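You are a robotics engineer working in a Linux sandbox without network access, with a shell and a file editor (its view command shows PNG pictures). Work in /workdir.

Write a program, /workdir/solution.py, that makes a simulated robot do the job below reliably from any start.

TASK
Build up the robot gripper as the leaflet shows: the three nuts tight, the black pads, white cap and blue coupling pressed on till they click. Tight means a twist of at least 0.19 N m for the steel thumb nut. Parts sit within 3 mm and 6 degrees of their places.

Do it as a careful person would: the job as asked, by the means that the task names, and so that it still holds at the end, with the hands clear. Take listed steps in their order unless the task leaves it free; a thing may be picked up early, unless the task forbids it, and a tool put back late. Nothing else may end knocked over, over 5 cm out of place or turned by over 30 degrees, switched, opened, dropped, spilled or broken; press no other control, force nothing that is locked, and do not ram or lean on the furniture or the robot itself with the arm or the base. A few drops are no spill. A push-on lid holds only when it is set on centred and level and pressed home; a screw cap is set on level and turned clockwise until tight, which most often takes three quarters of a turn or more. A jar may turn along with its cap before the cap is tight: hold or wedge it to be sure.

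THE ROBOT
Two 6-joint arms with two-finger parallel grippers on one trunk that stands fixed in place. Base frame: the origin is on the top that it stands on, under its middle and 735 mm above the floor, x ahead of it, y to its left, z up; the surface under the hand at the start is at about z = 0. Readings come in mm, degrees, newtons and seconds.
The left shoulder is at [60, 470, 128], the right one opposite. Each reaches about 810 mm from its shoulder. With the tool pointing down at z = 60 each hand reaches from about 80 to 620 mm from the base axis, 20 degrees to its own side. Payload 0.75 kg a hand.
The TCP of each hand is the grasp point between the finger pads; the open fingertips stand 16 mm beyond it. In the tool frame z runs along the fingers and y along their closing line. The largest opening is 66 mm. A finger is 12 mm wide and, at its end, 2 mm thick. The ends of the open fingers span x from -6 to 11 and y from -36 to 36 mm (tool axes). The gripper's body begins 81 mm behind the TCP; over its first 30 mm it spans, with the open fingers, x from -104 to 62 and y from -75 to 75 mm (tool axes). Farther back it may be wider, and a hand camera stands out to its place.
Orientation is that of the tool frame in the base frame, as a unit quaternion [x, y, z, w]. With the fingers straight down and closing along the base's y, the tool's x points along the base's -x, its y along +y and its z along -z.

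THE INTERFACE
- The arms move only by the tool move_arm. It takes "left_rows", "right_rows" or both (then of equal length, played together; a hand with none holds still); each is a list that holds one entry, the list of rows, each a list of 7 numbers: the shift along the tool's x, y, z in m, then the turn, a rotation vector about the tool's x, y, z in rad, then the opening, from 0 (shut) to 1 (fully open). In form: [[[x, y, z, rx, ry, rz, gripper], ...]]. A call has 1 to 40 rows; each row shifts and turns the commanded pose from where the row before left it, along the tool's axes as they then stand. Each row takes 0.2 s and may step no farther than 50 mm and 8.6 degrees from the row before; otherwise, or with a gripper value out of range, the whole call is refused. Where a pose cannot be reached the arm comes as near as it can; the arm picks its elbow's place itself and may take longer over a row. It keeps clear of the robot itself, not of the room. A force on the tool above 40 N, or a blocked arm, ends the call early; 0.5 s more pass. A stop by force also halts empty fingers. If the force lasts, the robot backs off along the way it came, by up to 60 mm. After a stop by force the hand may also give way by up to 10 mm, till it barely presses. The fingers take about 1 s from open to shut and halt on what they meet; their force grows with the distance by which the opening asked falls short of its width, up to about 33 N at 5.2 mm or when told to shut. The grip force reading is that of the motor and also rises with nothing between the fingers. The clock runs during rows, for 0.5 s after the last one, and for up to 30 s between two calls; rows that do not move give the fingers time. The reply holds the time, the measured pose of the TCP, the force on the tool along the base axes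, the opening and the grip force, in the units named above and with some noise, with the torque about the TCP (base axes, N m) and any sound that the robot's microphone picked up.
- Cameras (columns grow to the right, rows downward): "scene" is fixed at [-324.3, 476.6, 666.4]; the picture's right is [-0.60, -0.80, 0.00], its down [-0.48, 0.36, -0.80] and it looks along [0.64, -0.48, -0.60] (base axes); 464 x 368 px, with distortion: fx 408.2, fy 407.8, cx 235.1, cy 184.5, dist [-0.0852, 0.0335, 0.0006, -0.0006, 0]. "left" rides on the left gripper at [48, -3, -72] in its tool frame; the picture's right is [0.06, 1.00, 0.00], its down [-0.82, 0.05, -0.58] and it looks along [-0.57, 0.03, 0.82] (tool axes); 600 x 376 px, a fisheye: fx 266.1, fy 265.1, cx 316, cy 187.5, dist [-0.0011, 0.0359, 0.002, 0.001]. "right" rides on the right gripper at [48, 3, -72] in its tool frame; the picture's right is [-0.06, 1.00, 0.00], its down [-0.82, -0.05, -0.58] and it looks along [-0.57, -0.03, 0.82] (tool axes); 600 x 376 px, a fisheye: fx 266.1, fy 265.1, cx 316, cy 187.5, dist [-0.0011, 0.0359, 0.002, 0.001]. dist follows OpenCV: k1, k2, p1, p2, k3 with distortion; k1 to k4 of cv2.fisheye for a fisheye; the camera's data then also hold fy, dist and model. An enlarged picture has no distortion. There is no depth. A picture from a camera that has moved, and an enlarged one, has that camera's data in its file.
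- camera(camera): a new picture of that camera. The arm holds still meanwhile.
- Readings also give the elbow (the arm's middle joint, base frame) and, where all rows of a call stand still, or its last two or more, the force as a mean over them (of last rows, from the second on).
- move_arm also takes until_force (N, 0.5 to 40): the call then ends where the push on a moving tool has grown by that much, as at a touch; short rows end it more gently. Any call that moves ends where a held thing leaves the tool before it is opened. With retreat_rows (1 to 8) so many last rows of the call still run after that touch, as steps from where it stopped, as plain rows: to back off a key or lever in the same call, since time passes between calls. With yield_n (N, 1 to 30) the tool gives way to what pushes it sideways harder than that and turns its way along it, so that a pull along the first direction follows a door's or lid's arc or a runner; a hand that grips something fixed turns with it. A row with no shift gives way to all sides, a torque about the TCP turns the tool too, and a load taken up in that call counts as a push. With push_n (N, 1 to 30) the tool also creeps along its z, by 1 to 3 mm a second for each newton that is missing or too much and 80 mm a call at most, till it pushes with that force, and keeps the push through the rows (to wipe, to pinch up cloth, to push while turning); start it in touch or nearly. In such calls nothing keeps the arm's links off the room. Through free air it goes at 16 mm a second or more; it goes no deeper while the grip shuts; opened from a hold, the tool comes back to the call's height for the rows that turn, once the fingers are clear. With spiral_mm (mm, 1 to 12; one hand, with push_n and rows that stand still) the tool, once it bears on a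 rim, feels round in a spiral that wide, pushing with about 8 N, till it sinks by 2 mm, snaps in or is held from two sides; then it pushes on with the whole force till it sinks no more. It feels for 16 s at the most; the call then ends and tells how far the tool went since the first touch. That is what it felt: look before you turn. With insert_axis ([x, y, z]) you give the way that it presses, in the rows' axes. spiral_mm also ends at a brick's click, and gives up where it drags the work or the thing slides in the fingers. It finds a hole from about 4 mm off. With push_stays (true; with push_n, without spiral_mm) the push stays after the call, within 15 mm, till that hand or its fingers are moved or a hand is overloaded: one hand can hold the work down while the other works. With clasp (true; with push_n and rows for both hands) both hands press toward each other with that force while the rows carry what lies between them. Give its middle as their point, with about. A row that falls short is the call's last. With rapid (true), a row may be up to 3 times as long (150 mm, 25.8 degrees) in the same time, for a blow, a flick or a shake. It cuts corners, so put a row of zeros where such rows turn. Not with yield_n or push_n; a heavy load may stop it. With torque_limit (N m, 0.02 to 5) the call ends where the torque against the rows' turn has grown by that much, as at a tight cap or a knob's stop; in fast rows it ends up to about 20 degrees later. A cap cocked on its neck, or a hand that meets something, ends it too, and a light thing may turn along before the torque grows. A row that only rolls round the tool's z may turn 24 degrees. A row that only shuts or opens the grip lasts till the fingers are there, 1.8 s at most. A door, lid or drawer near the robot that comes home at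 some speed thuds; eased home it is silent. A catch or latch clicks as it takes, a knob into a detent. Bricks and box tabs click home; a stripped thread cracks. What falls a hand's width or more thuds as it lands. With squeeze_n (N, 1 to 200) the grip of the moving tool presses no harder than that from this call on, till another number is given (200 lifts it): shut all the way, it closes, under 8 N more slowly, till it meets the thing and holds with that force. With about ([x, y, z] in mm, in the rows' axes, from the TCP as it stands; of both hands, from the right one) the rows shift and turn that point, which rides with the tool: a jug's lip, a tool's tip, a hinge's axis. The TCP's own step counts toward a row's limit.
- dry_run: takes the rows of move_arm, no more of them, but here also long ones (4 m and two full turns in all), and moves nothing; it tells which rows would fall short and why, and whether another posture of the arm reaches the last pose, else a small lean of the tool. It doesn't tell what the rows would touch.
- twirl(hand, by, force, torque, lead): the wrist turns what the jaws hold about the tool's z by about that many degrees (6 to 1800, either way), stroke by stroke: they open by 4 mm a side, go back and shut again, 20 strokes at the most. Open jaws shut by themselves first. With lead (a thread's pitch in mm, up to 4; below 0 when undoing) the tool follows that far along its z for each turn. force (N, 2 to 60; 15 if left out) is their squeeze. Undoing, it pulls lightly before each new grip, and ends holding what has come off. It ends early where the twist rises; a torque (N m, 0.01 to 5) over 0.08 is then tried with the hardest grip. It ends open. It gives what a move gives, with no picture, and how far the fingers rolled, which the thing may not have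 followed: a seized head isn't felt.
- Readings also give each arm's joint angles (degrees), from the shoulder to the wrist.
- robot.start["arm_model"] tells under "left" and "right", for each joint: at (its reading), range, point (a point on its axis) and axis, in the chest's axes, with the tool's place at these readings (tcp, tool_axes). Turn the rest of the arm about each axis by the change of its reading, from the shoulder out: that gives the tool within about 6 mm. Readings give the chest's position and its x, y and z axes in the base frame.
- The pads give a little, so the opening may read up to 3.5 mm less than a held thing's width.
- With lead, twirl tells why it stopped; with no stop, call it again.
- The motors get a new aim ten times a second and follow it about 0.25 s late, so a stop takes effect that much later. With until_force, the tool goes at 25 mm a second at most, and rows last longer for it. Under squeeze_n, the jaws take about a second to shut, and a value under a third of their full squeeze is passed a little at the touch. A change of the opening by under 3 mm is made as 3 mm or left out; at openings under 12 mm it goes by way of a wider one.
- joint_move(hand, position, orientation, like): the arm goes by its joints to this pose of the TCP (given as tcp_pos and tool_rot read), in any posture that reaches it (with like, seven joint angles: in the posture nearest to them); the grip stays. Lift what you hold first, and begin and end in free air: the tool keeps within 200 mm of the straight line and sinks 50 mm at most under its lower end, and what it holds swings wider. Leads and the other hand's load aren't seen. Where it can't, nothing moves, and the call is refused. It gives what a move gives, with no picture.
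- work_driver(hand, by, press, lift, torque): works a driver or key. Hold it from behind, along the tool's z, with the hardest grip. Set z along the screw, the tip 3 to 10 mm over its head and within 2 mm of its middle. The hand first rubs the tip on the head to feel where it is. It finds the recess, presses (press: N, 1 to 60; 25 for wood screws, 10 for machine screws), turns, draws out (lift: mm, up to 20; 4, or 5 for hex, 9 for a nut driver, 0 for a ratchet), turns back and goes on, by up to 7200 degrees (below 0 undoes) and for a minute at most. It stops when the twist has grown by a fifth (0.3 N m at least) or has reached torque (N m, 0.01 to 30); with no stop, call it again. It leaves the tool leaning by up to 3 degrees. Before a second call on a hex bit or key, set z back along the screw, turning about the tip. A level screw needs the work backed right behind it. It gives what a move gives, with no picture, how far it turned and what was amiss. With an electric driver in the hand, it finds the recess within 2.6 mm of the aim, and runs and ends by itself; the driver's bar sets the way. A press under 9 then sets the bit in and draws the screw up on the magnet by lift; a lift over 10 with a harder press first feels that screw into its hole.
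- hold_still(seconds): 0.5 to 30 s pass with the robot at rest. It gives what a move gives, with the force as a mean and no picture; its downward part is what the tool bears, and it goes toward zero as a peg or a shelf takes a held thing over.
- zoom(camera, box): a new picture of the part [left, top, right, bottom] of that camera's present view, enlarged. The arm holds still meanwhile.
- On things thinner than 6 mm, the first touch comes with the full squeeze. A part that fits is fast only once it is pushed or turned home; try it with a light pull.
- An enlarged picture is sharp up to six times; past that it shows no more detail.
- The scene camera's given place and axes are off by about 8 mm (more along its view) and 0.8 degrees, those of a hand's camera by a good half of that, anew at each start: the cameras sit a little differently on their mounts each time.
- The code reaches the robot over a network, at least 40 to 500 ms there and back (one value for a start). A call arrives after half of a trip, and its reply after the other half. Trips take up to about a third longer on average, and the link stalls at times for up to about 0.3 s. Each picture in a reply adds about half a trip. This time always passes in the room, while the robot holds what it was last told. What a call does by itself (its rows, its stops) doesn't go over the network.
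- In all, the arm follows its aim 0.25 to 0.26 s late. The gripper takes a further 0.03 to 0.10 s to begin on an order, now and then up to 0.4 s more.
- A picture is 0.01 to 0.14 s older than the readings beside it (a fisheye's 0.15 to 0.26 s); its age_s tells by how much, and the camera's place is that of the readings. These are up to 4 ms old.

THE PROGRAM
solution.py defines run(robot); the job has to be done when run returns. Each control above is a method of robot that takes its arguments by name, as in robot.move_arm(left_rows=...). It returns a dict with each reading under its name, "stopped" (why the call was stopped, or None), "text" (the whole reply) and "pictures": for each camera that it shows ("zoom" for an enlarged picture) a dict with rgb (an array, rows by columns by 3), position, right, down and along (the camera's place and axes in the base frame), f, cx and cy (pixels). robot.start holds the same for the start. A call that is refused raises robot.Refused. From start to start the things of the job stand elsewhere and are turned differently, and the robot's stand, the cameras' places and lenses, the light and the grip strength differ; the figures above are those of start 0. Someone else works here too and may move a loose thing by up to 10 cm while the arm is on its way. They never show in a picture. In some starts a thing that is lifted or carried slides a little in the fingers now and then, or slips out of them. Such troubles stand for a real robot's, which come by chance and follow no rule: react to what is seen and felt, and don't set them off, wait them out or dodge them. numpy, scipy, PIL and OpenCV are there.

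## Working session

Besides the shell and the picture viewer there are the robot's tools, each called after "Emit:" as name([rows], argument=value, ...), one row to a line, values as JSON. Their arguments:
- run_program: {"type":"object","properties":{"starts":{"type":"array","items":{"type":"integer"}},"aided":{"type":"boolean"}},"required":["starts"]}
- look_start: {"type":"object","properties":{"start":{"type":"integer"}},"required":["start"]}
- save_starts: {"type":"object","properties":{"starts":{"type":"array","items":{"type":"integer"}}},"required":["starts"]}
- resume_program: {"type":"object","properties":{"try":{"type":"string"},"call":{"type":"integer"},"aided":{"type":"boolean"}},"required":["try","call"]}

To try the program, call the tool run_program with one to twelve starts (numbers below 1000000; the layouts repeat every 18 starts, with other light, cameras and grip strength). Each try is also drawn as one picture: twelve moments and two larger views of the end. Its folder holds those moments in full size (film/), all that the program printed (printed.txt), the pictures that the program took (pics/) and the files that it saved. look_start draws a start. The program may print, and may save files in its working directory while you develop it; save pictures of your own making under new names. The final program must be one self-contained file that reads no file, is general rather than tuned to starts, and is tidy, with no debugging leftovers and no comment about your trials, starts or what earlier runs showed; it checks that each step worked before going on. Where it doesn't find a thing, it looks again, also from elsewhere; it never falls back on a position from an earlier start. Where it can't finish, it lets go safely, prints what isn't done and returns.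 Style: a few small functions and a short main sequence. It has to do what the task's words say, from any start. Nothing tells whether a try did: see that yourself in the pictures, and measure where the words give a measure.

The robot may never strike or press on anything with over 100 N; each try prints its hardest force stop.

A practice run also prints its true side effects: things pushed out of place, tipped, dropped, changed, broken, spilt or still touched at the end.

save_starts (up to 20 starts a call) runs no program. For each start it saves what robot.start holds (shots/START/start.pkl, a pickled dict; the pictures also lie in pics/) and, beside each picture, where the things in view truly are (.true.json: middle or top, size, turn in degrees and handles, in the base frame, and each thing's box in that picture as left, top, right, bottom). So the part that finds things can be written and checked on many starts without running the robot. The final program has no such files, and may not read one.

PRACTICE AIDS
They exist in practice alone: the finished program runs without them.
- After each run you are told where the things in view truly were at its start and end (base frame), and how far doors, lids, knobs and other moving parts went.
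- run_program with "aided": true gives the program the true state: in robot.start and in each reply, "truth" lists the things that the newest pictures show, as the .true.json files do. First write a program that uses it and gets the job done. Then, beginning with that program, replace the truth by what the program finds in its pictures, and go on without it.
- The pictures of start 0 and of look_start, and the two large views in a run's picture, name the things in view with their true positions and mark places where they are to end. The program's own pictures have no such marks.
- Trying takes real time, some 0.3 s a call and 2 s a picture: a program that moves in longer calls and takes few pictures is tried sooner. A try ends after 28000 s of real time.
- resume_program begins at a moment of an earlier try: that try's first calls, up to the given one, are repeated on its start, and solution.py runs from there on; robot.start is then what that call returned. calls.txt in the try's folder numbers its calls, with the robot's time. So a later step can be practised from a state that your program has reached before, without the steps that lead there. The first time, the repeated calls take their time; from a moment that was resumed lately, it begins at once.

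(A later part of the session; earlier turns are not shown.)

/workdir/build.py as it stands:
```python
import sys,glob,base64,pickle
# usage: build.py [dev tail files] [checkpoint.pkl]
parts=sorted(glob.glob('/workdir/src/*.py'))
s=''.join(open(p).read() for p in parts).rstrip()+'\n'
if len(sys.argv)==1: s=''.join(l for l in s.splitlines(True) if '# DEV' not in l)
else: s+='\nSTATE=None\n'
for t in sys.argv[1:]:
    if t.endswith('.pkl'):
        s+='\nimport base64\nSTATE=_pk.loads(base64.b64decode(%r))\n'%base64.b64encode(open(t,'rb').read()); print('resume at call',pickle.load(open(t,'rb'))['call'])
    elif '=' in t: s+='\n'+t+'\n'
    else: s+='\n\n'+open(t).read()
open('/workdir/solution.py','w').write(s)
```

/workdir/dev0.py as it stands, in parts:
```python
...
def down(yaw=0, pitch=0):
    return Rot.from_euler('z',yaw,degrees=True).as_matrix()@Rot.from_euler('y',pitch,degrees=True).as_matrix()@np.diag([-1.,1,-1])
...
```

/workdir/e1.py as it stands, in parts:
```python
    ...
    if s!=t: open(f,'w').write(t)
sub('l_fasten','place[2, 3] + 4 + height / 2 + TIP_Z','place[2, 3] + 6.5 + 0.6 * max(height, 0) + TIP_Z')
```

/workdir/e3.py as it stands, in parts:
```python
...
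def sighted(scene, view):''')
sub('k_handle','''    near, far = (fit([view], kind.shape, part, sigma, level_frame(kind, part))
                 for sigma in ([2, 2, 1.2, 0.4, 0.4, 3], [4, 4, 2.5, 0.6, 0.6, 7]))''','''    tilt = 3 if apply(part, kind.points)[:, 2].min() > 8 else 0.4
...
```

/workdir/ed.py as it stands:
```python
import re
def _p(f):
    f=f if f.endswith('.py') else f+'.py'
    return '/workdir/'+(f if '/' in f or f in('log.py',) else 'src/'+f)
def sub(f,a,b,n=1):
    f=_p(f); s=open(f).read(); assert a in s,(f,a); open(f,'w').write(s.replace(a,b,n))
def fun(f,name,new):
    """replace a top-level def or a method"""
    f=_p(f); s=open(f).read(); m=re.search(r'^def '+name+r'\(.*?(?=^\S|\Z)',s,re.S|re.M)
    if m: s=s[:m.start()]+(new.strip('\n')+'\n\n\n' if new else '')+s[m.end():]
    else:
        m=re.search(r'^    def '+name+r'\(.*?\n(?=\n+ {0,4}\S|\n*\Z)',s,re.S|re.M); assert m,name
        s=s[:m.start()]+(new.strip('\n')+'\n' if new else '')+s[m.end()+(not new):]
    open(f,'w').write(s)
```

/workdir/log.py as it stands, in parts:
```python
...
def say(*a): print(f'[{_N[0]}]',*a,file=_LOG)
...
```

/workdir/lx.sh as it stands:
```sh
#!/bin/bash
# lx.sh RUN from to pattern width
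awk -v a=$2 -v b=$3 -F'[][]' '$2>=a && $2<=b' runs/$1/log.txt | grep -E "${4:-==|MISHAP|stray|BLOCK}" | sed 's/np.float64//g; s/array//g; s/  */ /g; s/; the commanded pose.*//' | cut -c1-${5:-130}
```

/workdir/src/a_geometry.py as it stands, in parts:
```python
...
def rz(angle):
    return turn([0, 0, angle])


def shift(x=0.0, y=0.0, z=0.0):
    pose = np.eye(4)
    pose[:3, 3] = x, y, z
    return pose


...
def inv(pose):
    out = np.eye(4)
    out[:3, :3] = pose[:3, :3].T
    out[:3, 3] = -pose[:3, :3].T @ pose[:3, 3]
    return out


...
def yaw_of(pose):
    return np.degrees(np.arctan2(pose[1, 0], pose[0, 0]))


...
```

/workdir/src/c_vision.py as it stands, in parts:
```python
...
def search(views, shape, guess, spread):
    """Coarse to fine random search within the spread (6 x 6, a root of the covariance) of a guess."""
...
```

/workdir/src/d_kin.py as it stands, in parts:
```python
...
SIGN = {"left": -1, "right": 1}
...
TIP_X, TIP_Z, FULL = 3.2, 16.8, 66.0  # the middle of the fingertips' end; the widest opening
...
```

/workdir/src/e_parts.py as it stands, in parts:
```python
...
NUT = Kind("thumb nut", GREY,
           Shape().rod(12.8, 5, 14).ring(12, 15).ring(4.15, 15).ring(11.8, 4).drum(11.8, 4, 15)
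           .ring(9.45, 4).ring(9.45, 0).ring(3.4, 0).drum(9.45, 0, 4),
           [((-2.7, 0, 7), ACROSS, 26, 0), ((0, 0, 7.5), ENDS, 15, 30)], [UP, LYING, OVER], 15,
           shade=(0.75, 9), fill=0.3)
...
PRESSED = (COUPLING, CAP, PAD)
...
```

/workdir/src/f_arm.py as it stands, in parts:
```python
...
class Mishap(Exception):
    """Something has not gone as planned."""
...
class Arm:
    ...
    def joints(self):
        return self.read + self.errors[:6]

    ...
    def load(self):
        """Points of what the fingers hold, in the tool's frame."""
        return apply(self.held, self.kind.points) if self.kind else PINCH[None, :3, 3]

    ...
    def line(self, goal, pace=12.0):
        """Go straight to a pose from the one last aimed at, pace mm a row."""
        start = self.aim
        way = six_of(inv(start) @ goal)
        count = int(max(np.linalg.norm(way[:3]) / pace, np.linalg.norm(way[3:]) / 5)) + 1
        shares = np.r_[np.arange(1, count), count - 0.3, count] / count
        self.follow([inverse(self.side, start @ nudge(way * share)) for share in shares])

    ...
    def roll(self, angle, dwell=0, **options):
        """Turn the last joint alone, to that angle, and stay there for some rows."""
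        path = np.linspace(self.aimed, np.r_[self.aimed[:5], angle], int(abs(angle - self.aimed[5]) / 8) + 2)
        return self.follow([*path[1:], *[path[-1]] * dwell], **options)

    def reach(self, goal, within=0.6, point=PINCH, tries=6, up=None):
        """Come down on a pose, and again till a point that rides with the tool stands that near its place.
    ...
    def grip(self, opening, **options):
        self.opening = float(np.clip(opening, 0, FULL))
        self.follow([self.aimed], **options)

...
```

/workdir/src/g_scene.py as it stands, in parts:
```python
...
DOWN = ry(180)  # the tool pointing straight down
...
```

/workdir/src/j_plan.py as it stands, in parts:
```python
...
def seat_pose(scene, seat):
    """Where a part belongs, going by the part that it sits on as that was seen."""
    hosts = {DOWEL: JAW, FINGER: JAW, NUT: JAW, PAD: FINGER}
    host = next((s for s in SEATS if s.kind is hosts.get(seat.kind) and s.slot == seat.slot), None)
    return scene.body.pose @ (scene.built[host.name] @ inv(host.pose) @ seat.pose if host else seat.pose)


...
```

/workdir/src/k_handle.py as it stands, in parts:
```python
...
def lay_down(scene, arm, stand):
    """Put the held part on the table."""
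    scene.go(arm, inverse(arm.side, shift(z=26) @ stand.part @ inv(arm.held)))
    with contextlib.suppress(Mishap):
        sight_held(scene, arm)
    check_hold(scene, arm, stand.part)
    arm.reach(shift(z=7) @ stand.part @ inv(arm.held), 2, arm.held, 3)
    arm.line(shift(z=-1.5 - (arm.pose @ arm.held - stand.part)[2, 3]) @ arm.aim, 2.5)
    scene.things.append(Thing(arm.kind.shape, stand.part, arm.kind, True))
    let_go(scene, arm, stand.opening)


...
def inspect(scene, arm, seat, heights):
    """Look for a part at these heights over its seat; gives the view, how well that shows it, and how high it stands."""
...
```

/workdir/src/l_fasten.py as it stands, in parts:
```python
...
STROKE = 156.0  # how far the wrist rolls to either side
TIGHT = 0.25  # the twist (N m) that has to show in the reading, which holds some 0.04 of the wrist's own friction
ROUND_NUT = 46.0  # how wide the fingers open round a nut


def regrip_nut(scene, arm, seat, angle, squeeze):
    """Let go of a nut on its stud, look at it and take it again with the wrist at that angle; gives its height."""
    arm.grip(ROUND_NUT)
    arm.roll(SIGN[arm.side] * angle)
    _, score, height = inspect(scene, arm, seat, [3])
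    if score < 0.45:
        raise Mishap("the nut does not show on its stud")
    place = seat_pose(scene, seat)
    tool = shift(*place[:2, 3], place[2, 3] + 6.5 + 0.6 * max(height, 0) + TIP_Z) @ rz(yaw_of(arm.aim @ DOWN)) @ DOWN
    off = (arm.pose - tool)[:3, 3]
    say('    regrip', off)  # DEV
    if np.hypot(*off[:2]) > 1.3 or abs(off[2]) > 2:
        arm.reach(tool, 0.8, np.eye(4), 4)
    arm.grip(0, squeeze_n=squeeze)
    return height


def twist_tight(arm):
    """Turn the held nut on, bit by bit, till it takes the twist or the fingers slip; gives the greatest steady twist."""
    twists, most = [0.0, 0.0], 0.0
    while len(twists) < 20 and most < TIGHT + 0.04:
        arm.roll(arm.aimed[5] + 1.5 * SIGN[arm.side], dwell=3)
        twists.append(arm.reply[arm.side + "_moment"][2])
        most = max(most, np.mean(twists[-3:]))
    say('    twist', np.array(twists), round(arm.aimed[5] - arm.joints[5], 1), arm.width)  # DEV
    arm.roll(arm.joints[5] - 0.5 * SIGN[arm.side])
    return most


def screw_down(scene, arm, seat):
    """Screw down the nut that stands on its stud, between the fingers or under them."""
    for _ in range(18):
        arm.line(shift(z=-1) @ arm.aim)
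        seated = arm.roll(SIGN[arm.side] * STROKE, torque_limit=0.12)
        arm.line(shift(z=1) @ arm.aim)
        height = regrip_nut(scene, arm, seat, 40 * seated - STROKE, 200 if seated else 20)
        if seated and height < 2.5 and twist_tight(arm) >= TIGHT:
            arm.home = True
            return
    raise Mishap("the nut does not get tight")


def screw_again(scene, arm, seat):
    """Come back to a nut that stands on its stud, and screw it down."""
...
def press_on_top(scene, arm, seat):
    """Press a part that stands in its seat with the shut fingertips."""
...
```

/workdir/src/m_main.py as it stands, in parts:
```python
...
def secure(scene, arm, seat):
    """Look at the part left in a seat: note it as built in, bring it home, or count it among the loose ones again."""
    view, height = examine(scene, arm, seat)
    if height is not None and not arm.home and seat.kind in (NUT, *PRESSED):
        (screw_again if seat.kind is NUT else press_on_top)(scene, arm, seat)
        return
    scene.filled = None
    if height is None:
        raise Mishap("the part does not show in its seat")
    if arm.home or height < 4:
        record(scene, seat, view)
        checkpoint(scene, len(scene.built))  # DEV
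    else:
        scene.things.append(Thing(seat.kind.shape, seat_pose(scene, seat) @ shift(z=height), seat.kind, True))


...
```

```bash
cd /workdir; python3 - <<'EOF'
import glob,re,numpy as np
pre=[]
for f in sorted(glob.glob('runs/03[015]_*/log.txt')):
    hs=[]; 
    for l in open(f):
        if 'CHECKPOINT' in l: hs=[]
        m=re.search(r'inspect \[(.*?)\]',l)
        if m: hs.append(float(m.group(1).split()[2]))
        m=re.search(r'stopped in row (\d+) .*torque grew',l)
        if m and len(hs)>3 and int(m.group(1))>4: pre.append((int(m.group(1)),hs[-1],hs[-2],len(hs),hs[0]))
P=np.array(pre); print(len(P)); print('row',np.percentile(P[:,0],[0,5,50,95,100]),'last',np.percentile(P[:,1],[0,5,50,95,100]),'before',np.percentile(P[:,2],[0,5,50,95,100]),'n',np.bincount(P[:,3].astype(int)),'first',np.percentile(P[:,4],[0,5,50,95,100]))
print(sorted(P[:,0].astype(int).tolist()))
EOF
grep -h twist runs/035_*/log.txt | sed 's/  */ /g; s/0\././g' | cut -c1-150 | head -45
```

```text
90
row [11. 19. 21. 23. 23.] last [0.05   0.336  1.17   1.7225 2.98  ] before [-0.16   1.178  1.945  2.776  3.47 ] n [ 0  0  0  0  0  0  1 89] first [0.69   5.3245 5.93   6.5695 8.85  ]
[11, 18, 19, 19, 19, 19, 19, 19, 19, 19, 19, 19, 19, 19, 20, 20, 20, 20, 20, 20, 20, 20, 20, 20, 20, 20, 20, 20, 20, 20, 20, 20, 20, 20, 20, 20, 20, 20, 20, 21, 21, 21, 21, 21, 21, 21, 21, 21, 21, 21, 21, 21, 21, 21, 21, 21, 21, 21, 21, 21, 21, 21, 21, 21, 21, 21, 21, 21, 21, 21, 21, 22, 22, 22, 22, 22, 22, 22, 22, 23, 23, 23, 23, 23, 23, 23, 23, 23, 23, 23]
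[467] twist [. . .07 .13 .11 .17 .17 .16 .19 .21 .28 .29 .29 .3 ] 2.0 24.2
[571] twist [. . .04 .12 .11 .1 .03 .1 .15 .17 .19 .16 .23 .25 .25 .23 .3 .33 .35] 3.1 24.2
[670] twist [. . .15 .14 .15 .21 .27 .22 .27 .32 .37] 3.2 24.6
[435] twist [. . .1 .16 .23 .2 .24 .26 .27 .31 .35] 2.1 24.7
[534] twist [. . .05 .17 .2 .17 .21 .21 .28 .32 .41] 2.3 24.5
[639] twist [. . .09 .16 .13 .2 .23 .27 .3 .24 .25 .26 .22 .21 .21 .15 .14 .07 .15 .12] .6 24.1
[620] twist [. . .06 .13 .19 .24 .19 .29 .23 .3 .19 .23 .24 .21 .19 .19 .08 .08 .09 .19] 1.7 24.3
[742] twist [. . .11 .19 .17 .26 .21 .25 .31 .37] 2.2 24.4
[842] twist [. . .08 .12 .13 .15 .06 .08 .19 .2 .23 .23 .28 .29 .3 ] 1.9 24.3
[589] twist [. . .09 .09 .11 .13 .19 .22 .22 .27 .24 .25 .3 .3 .36] 2.1 24.4
[703] twist [. . .07 .08 .11 .18 .12 .21 .27 .26 .24 .27 .3 .29 .32] 1.7 24.4
[816] twist [. . .14 .17 .22 .23 .22 .22 .22 .2 .22 .16 .19 .2 .12 .1 .06 .14 .11 .21] .8 24.4
[828] twist [. . .12 .23 .36 .39] 2.1 24.4
[472] twist [. . .07 .06 .1 .12 .16 .15 .21 .24 .23 .22 .24 .28 .28 .3 .32] 2.3 24.5
[619] twist [. . .06 .16 .19 .23 .33 .24 .26 .25 .23 .2 .15 .16 .12 .11 .07 .1 .1 .18] -.7 24.5
[736] twist [. . .1 .07 .07 .11 .1 .07 .18 .2 .26 .25 .27 .29 .37] 2.2 24.1
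[529] twist [. . .15 .21 .2 .27 .31 .31] 2.3 24.8
[643] twist [. . .1 .05 .1 .14 .19 .19 .19 .27 .24 .32 .28 .33] 1.8 24.2
[758] twist [. . . .18 .19 .21 .26 .28 .32 .3 ] -2.2 24.9
[453] twist [. . .07 .12 .11 .08 .12 .14 .17 .16 .24 .22 .26 .29 .31 .33] 2.1 24.2
[564] twist [. . .03 .17 .09 .1 .14 .13 .17 .19 .17 .2 .19 .21 .27 .26 .29 .28 .34] 2.4 24.2
[674] twist [. . .12 .16 .16 .2 .27 .25 .25 .3 .28 .28 .22 .22 .2 .06 .08 .13 .21 .2 ] 2.1 24.2
[443] twist [. . .1 .16 .2 .22 .24 .24 .36 .32] 1.9 24.3
[558] twist [. . .11 .09 .05 .1 .16 .2 .2 .23 .22 .25 .26 .27 .3 .35] 2.0 24.3
[677] twist [. . .08 .19 .2 .18 .3 .24 .19 .21 .27 .18 .21 .12 .12 .12 .12 .16 .27 .22] 1.6 24.3
[692] twist [. . .14 .22 .4 .41] 2.8 24.5
[663] twist [. . .11 .17 .18 .14 .19 .21 .26 .24 .3 .28 .36] 2.0 24.4
[455] twist [. . .1 .17 .14 .21 .25 .3 .29 .31] 1.9 24.3
[562] twist [ . . .11 .14 .17 .17 .13 -.02 .08 .13 .2 .21 .26 .26 .23 .24 .34 .34] 2.5 24.3
[664] twist [. . .17 .24 .26 .3 .31] 2.0 24.3
[534] twist [. . .1 .24 .22 .26 .22 .3 .28 .3 ] 1.7 24.4
[651] twist [. . .04 .09 .03 .05 .1 .08 .09 .06 .07 .11 .09 .11 .1 .1 .13 .07 .09 .13] .8 24.4
[666] twist [. . .2 .31 .31 .41] 2.6 24.4
[773] twist [. . .05 .09 .03 .12 .14 .11 .21 .18 .22 .25 .26 .26 .37] 1.9 24.2
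```

```bash
cd /workdir; python3 - <<'EOF'
from ed import *
sub('l_fasten','''TIGHT = 0.25  # the twist (N m) that has to show in the reading, which holds some 0.04 of the wrist's own friction
''','''TIGHT = 0.29  # the twist (N m) sought in the reading, which holds some 0.04 of the wrist's own friction
PITCH = 1.0  # of the studs' thread
''')
fun('l_fasten','regrip_nut','''
def regrip_nut(scene, arm, seat):
    """Let go of a nut on its stud, roll the wrist back and bring the fingers round it again; gives its height."""
    arm.grip(ROUND_NUT)
    arm.roll(-SIGN[arm.side] * STROKE)
    _, score, height = inspect(scene, arm, seat, [3])
    if score < 0.45:
        raise Mishap("the nut does not show on its stud")
    place = seat_pose(scene, seat)
    tool = shift(*place[:2, 3], place[2, 3] + 6.5 + 0.6 * max(height, 0) + TIP_Z) @ rz(yaw_of(arm.aim @ DOWN)) @ DOWN
    off = (arm.pose - tool)[:3, 3]
    say('    regrip', off)  # DEV
    if np.hypot(*off[:2]) > 1.3 or abs(off[2]) > 2:
        arm.reach(tool, 0.8, np.eye(4), 4)
    return height
''')
fun('l_fasten','twist_tight','''
def twist_tight(arm):
    """Turn the held nut on step by step till it is tight, the fingers slip or the stroke ends; gives the best steady twist."""
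    twists, most, sign = [0.0, 0.0], 0.0, SIGN[arm.side]
    while most < TIGHT and np.mean(twists[-3:]) > most - 0.08 and sign * arm.aimed[5] < STROKE:
        loaded = max(twists[-2:]) > 0.11
        arm.roll(arm.aimed[5] + sign * (1.5 if loaded else 8), dwell=3 * loaded)
        twists.append(arm.reply[arm.side + "_moment"][2])
        most = max(most, np.mean(twists[-3:]))
    say('    twist', len(twists), np.array(twists[-18:]), round(most, 2), round(arm.aimed[5] - arm.joints[5], 1), arm.width, (arm.pose - arm.aim)[:3, 3])  # DEV
    arm.roll(arm.joints[5] - 0.5 * sign)
    return most
''')
fun('l_fasten','screw_down','''
def screw_down(scene, arm, seat, height):
    """Screw down the nut that stands that high on its stud, between the fingers or under them.

    Fingers that turn on round a seated nut walk off it and tip the jaw, so the last turns are made step by step."""
    seen, twists = height, []
    for _ in range(18):
        arm.line(shift(z=-1) @ arm.aim)
        height -= PITCH * (STROKE - SIGN[arm.side] * arm.aimed[5]) / 360
        if arm.opening or height > 1.2:
            height *= not arm.roll(SIGN[arm.side] * STROKE, torque_limit=0.12)
        else:
            twists += [twist for twist in [twist_tight(arm)] if twist > 0.17 and seen < 3.2]
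        if twists and max(twists) >= TIGHT - 0.02 * min(len(twists) - 1, 3):
            arm.home = True
            return
        arm.line(shift(z=1) @ arm.aim)
        seen = regrip_nut(scene, arm, seat)
        height += 0.4 * (seen - height)
        say('    nut at', round(seen, 2), round(height, 2))  # DEV
        arm.grip(0, squeeze_n=20 if height > 2.1 else 200)
    raise Mishap("the nut does not get tight")
''')
EOF
sed -n 1,70p src/l_fasten.py
```

```text
# ---------------------------------------------------------------- screwing down and pressing home

STROKE = 156.0  # how far the wrist rolls to either side
TIGHT = 0.29  # the twist (N m) sought in the reading, which holds some 0.04 of the wrist's own friction
PITCH = 1.0  # of the studs' thread
ROUND_NUT = 46.0  # how wide the fingers open round a nut


def regrip_nut(scene, arm, seat):
    """Let go of a nut on its stud, roll the wrist back and bring the fingers round it again; gives its height."""
    arm.grip(ROUND_NUT)
    arm.roll(-SIGN[arm.side] * STROKE)
    _, score, height = inspect(scene, arm, seat, [3])
    if score < 0.45:
        raise Mishap("the nut does not show on its stud")
    place = seat_pose(scene, seat)
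    tool = shift(*place[:2, 3], place[2, 3] + 6.5 + 0.6 * max(height, 0) + TIP_Z) @ rz(yaw_of(arm.aim @ DOWN)) @ DOWN
    off = (arm.pose - tool)[:3, 3]
    say('    regrip', off)  # DEV
    if np.hypot(*off[:2]) > 1.3 or abs(off[2]) > 2:
        arm.reach(tool, 0.8, np.eye(4), 4)
    return height


def twist_tight(arm):
    """Turn the held nut on step by step till it is tight, the fingers slip or the stroke ends; gives the best steady twist."""
    twists, most, sign = [0.0, 0.0], 0.0, SIGN[arm.side]
    while most < TIGHT and np.mean(twists[-3:]) > most - 0.08 and sign * arm.aimed[5] < STROKE:
        loaded = max(twists[-2:]) > 0.11
        arm.roll(arm.aimed[5] + sign * (1.5 if loaded else 8), dwell=3 * loaded)
        twists.append(arm.reply[arm.side + "_moment"][2])
        most = max(most, np.mean(twists[-3:]))
    say('    twist', len(twists), np.array(twists[-18:]), round(most, 2), round(arm.aimed[5] - arm.joints[5], 1), arm.width, (arm.pose - arm.aim)[:3, 3])  # DEV
    arm.roll(arm.joints[5] - 0.5 * sign)
    return most


def screw_down(scene, arm, seat, height):
    """Screw down the nut that stands that high on its stud, between the fingers or under them.

    Fingers that turn on round a seated nut walk off it and tip the jaw, so the last turns are made step by step."""
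    seen, twists = height, []
    for _ in range(18):
        arm.line(shift(z=-1) @ arm.aim)
        height -= PITCH * (STROKE - SIGN[arm.side] * arm.aimed[5]) / 360
        if arm.opening or height > 1.2:
            height *= not arm.roll(SIGN[arm.side] * STROKE, torque_limit=0.12)
        else:
            twists += [twist for twist in [twist_tight(arm)] if twist > 0.17 and seen < 3.2]
        if twists and max(twists) >= TIGHT - 0.02 * min(len(twists) - 1, 3):
            arm.home = True
            return
        arm.line(shift(z=1) @ arm.aim)
        seen = regrip_nut(scene, arm, seat)
        height += 0.4 * (seen - height)
        say('    nut at', round(seen, 2), round(height, 2))  # DEV
        arm.grip(0, squeeze_n=20 if height > 2.1 else 200)
    raise Mishap("the nut does not get tight")


def screw_again(scene, arm, seat):
    """Come back to a nut that stands on its stud, and screw it down."""
    q = inverse(arm.side, shift(*seat_pose(scene, seat)[:3, 3]) @ shift(z=60) @ DOWN)
    arm.opening = ROUND_NUT
    scene.go(arm, np.r_[q[:5], SIGN[arm.side] * STROKE])
    screw_down(scene, arm, seat)
    let_go(scene, arm, ROUND_NUT)


def click_in(arm):
```

```bash
cd /workdir; python3 - <<'EOF'
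from ed import *
fun('l_fasten','screw_down','''
def tighten(scene, arm, seat):
    """Tighten the nut between the open fingers; where they slip again and again, a little less twist will do."""
    twists = []
    for _ in range(9):
        arm.grip(0, squeeze_n=200)
        twists.append(twist_tight(arm))
        if max(twists) >= TIGHT - 0.02 * min(sum(twist > 0.17 for twist in twists) - 1, 3):
            arm.home = True
            return
        regrip_nut(scene, arm, seat)
    raise Mishap("the nut does not get tight")


def screw_down(scene, arm, seat, height):
    """Screw down the nut that stands that high on its stud, between the fingers or under them.

    Whole strokes end well short of the seat: fingers that turn on round a seated nut walk off it and tip the jaw."""
    for _ in range(16):
        height -= PITCH * (STROKE - SIGN[arm.side] * arm.aimed[5]) / 360
        arm.line(shift(z=-1) @ arm.aim)
        arm.roll(SIGN[arm.side] * STROKE, torque_limit=0.12)
        arm.line(shift(z=1) @ arm.aim)
        height += 0.4 * (regrip_nut(scene, arm, seat) - height)
        say('    nut at', round(height, 2))  # DEV
        if height < 2:
            return tighten(scene, arm, seat)
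        arm.grip(0, squeeze_n=20)
    raise Mishap("the nut does not go down")
''')
sub('l_fasten','''def screw_again(scene, arm, seat):
    """Come back to a nut that stands on its stud, and screw it down."""''','''def screw_again(scene, arm, seat, height):
    """Come back to a nut that stands that high on its stud, and screw it down."""''')
sub('l_fasten','''    screw_down(scene, arm, seat)
    let_go''','''    screw_down(scene, arm, seat, height)
    let_go''')
sub('m_main','        screw_down(scene, arm, seat)\n','        screw_down(scene, arm, seat, seat.rest)\n')
sub('m_main','''    if height is not None and not arm.home and seat.kind in (NUT, *PRESSED):
        (screw_again if seat.kind is NUT else press_on_top)(scene, arm, seat)
        return
''','''    if height is not None and not arm.home and seat.kind in (NUT, *PRESSED):
        return screw_again(scene, arm, seat, height) if seat.kind is NUT else press_on_top(scene, arm, seat)
''')
sub('k_handle','''    arm.reach(shift(z=7) @ stand.part @ inv(arm.held), 2, arm.held, 3)
    arm.line(shift(z=-1.5 - (arm.pose @ arm.held - stand.part)[2, 3]) @ arm.aim, 2.5)
''','''    with contextlib.suppress(Mishap):  # what stops the hand this low bears the part too
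        arm.reach(shift(z=7) @ stand.part @ inv(arm.held), 2, arm.held, 3)
        arm.line(shift(z=-1.5 - (arm.pose @ arm.held - stand.part)[2, 3]) @ arm.aim, 2.5)
''')
EOF
python3 build.py log.py UNTIL=11 runs/035_start55/ck_9i.pkl
```

```text
resume at call 363
```

Emit:
resume_program(try="035_start55", call=363)

```text
start 55: the program ran to its end; ended at 1279 s after 324 calls; force stops 0; side effects: none; picture: runs/038_start55/film.png
truly, at the start (base frame, mm): base jaw middle [374.0, 139.0, 24.0], turned 76.0 degrees; brass dowel middle [416.0, -14.0, 11.0], turned 96.0 degrees; gripper finger middle [328.0, 226.0, 8.0], turned 81.0 degrees; base jaw middle [195.0, 94.0, 24.0], turned -116.0 degrees; brass dowel middle [290.0, 85.0, 11.0], turned -114.0 degrees; gripper finger middle [221.0, 199.0, 8.0], turned 132.0 degrees; base jaw middle [79.0, 256.0, 24.0], turned 28.0 degrees; brass dowel middle [260.0, -126.0, 11.0], turned 5.0 degrees; gripper finger middle [168.0, 299.0, 8.0], turned 1.0 degrees; ejector spring middle [354.0, 46.0, 13.0], turned -131.0 degrees; ejector star middle [429.0, 311.0, 4.0], turned -175.0 degrees; steel thumb nut middle [475.0, -195.0, 8.0], turned 110.0 degrees; grip pad middle [358.0, -191.0, 8.0], turned 89.0 degrees; steel thumb nut middle [449.0, -309.0, 8.0], turned -88.0 degrees; grip pad middle [199.0, -336.0, 8.0], turned 121.0 degrees; steel thumb nut middle [183.0, -70.0, 8.0], turned 154.0 degrees
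truly, at the end (base frame, mm): base jaw middle [258.0, 27.0, 70.0], turned 119.0 degrees; brass dowel middle [328.0, -20.0, 66.0], turned 81.0 degrees; gripper finger middle [332.0, -20.0, 73.0], turned 0.0 degrees; base jaw middle [339.0, -20.0, 70.0], turned -1.0 degrees; brass dowel middle [263.0, 17.0, 66.0], turned 111.0 degrees; gripper finger middle [261.0, 21.0, 73.0], turned 119.0 degrees; base jaw middle [258.0, -67.0, 70.0], turned -120.0 degrees; brass dowel middle [263.0, -58.0, 66.0], turned -10.0 degrees; gripper finger middle [262.0, -62.0, 74.0], turned -120.0 degrees; ejector spring middle [354.0, 46.0, 13.0], turned -131.0 degrees; ejector star middle [429.0, 311.0, 4.0], turned -175.0 degrees; steel thumb nut middle [351.0, -20.0, 85.0], turned 95.0 degrees; grip pad middle [358.0, -191.0, 8.0], turned 89.0 degrees; steel thumb nut middle [252.0, 37.0, 85.0], turned -44.0 degrees; grip pad middle [199.0, -336.0, 8.0], turned 121.0 degrees; steel thumb nut middle [183.0, -70.0, 8.0], turned 154.0 degrees
Not done: thumb nut 3, spring, yellow star, blue coupling, white cap, black pad 1, black pad 2, black pad 3
```

```bash
cd /workdir; ./lx.sh 038_start55 363 800 "nut at|regrip|STOP|twist|MISH" 200; python3 - <<'EOF'
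import pickle,numpy as np
np.set_printoptions(precision=2,suppress=True)
ck=pickle.load(open('runs/038_start55/ck_11.pkl','rb')); m=np.array(ck['arms']['right']['mountings']); print(np.median(m,0),m.std(0))
EOF
```

```text
[369] regrip [ 1.81 1.06 -5.01]
[370] nut at 4.75
[377] regrip [ 1.21 -0.05 -0.79]
[377] nut at 4.26
[384] regrip [ 0.21 -0.34 -2.28]
[386] nut at 3.58
[393] regrip [ 0.4 -0.33 -2.43]
[394] nut at 2.73
[401] regrip [ 0.54 -0.3 -2.49]
[402] nut at 1.95
[442] twist 41 [0.05 0.02 0.05 0.06 0.06 0.03 0.03 0.04 0.06 0.05 0.01 0. 0.01 0. 0.01 0.03 0.06 0.05] 0.06 0.4 24.9 [ 0.73 -0.71 -3.59]
[446] regrip [ 0.64 -1.16 -4.73]
[490] twist 42 [ 0.07 0.01 0.02 0. 0.04 0.04 0. -0.01 -0.01 0.02 0.05 0.01 0. 0.05 0.01 0.03 0.01 0.07] 0.07 0.2 24.3 [ 0.05 -1.05 -1.85]
[494] regrip [-0.33 -1.7 -4.25]
[519] twist 24 [0.04 0.02 0.05 0.06 0.01 0.04 0.06 0.04 0.04 0.05 0.08 0.08 0.21 0.21 0.22 0.27 0.31 0.33] 0.3 2.0 24.9 [ 0.66 1.22 -2.1 ]
[550] regrip [ 1.54 0.67 -2.81]
[551] nut at 5.92
[558] regrip [ 1.25 0.19 -3.86]
[560] nut at 5.0
[567] regrip [ 1.29 -0.87 -0.75]
[568] nut at 4.08
[575] regrip [ 1.36 -1.28 -1.05]
[576] nut at 3.3
[583] regrip [ 0.4 -0.24 -3.19]
[584] nut at 2.5
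[591] regrip [ 0.62 -0.6 -1.44]
[591] nut at 1.6
[631] twist 41 [0.04 0.06 0.05 0.01 0.03 0.07 0.06 0.05 0.03 0.03 0.05 0.05 0.03 0.01 0.04 0.04 0.04 0.05] 0.07 0.4 24.5 [ 0.19 0.06 -4. ]
[635] regrip [ 0.11 -0.22 -3.72]
[671] twist 34 [0.04 0.04 0.12 0.1 0.15 0.18 0.14 0.15 0.18 0.24 0.24 0.16 0.16 0.19 0.16 0.17 0.09 0.09] 0.22 0.6 24.3 [ 0.31 0.49 -1.34]
[675] regrip [-0.11 -1.93 -3.68]
[681] twist 5 [0. 0. 0.11 0.37 0.39] 0.29 2.1 24.1 [-0.01 0.3 -2.49]
[ 0.07 -0.08  0.05 -0.02  0.01 -0.07] [0.23 0.19 0.15 0.05 0.03 0.05]
```

```bash
cd /workdir; cp -r src src_bak8; python3 build.py log.py LIMIT=2100; python3 -c "import ast;ast.parse(open('solution.py').read())"
```

```text
(no output)
```

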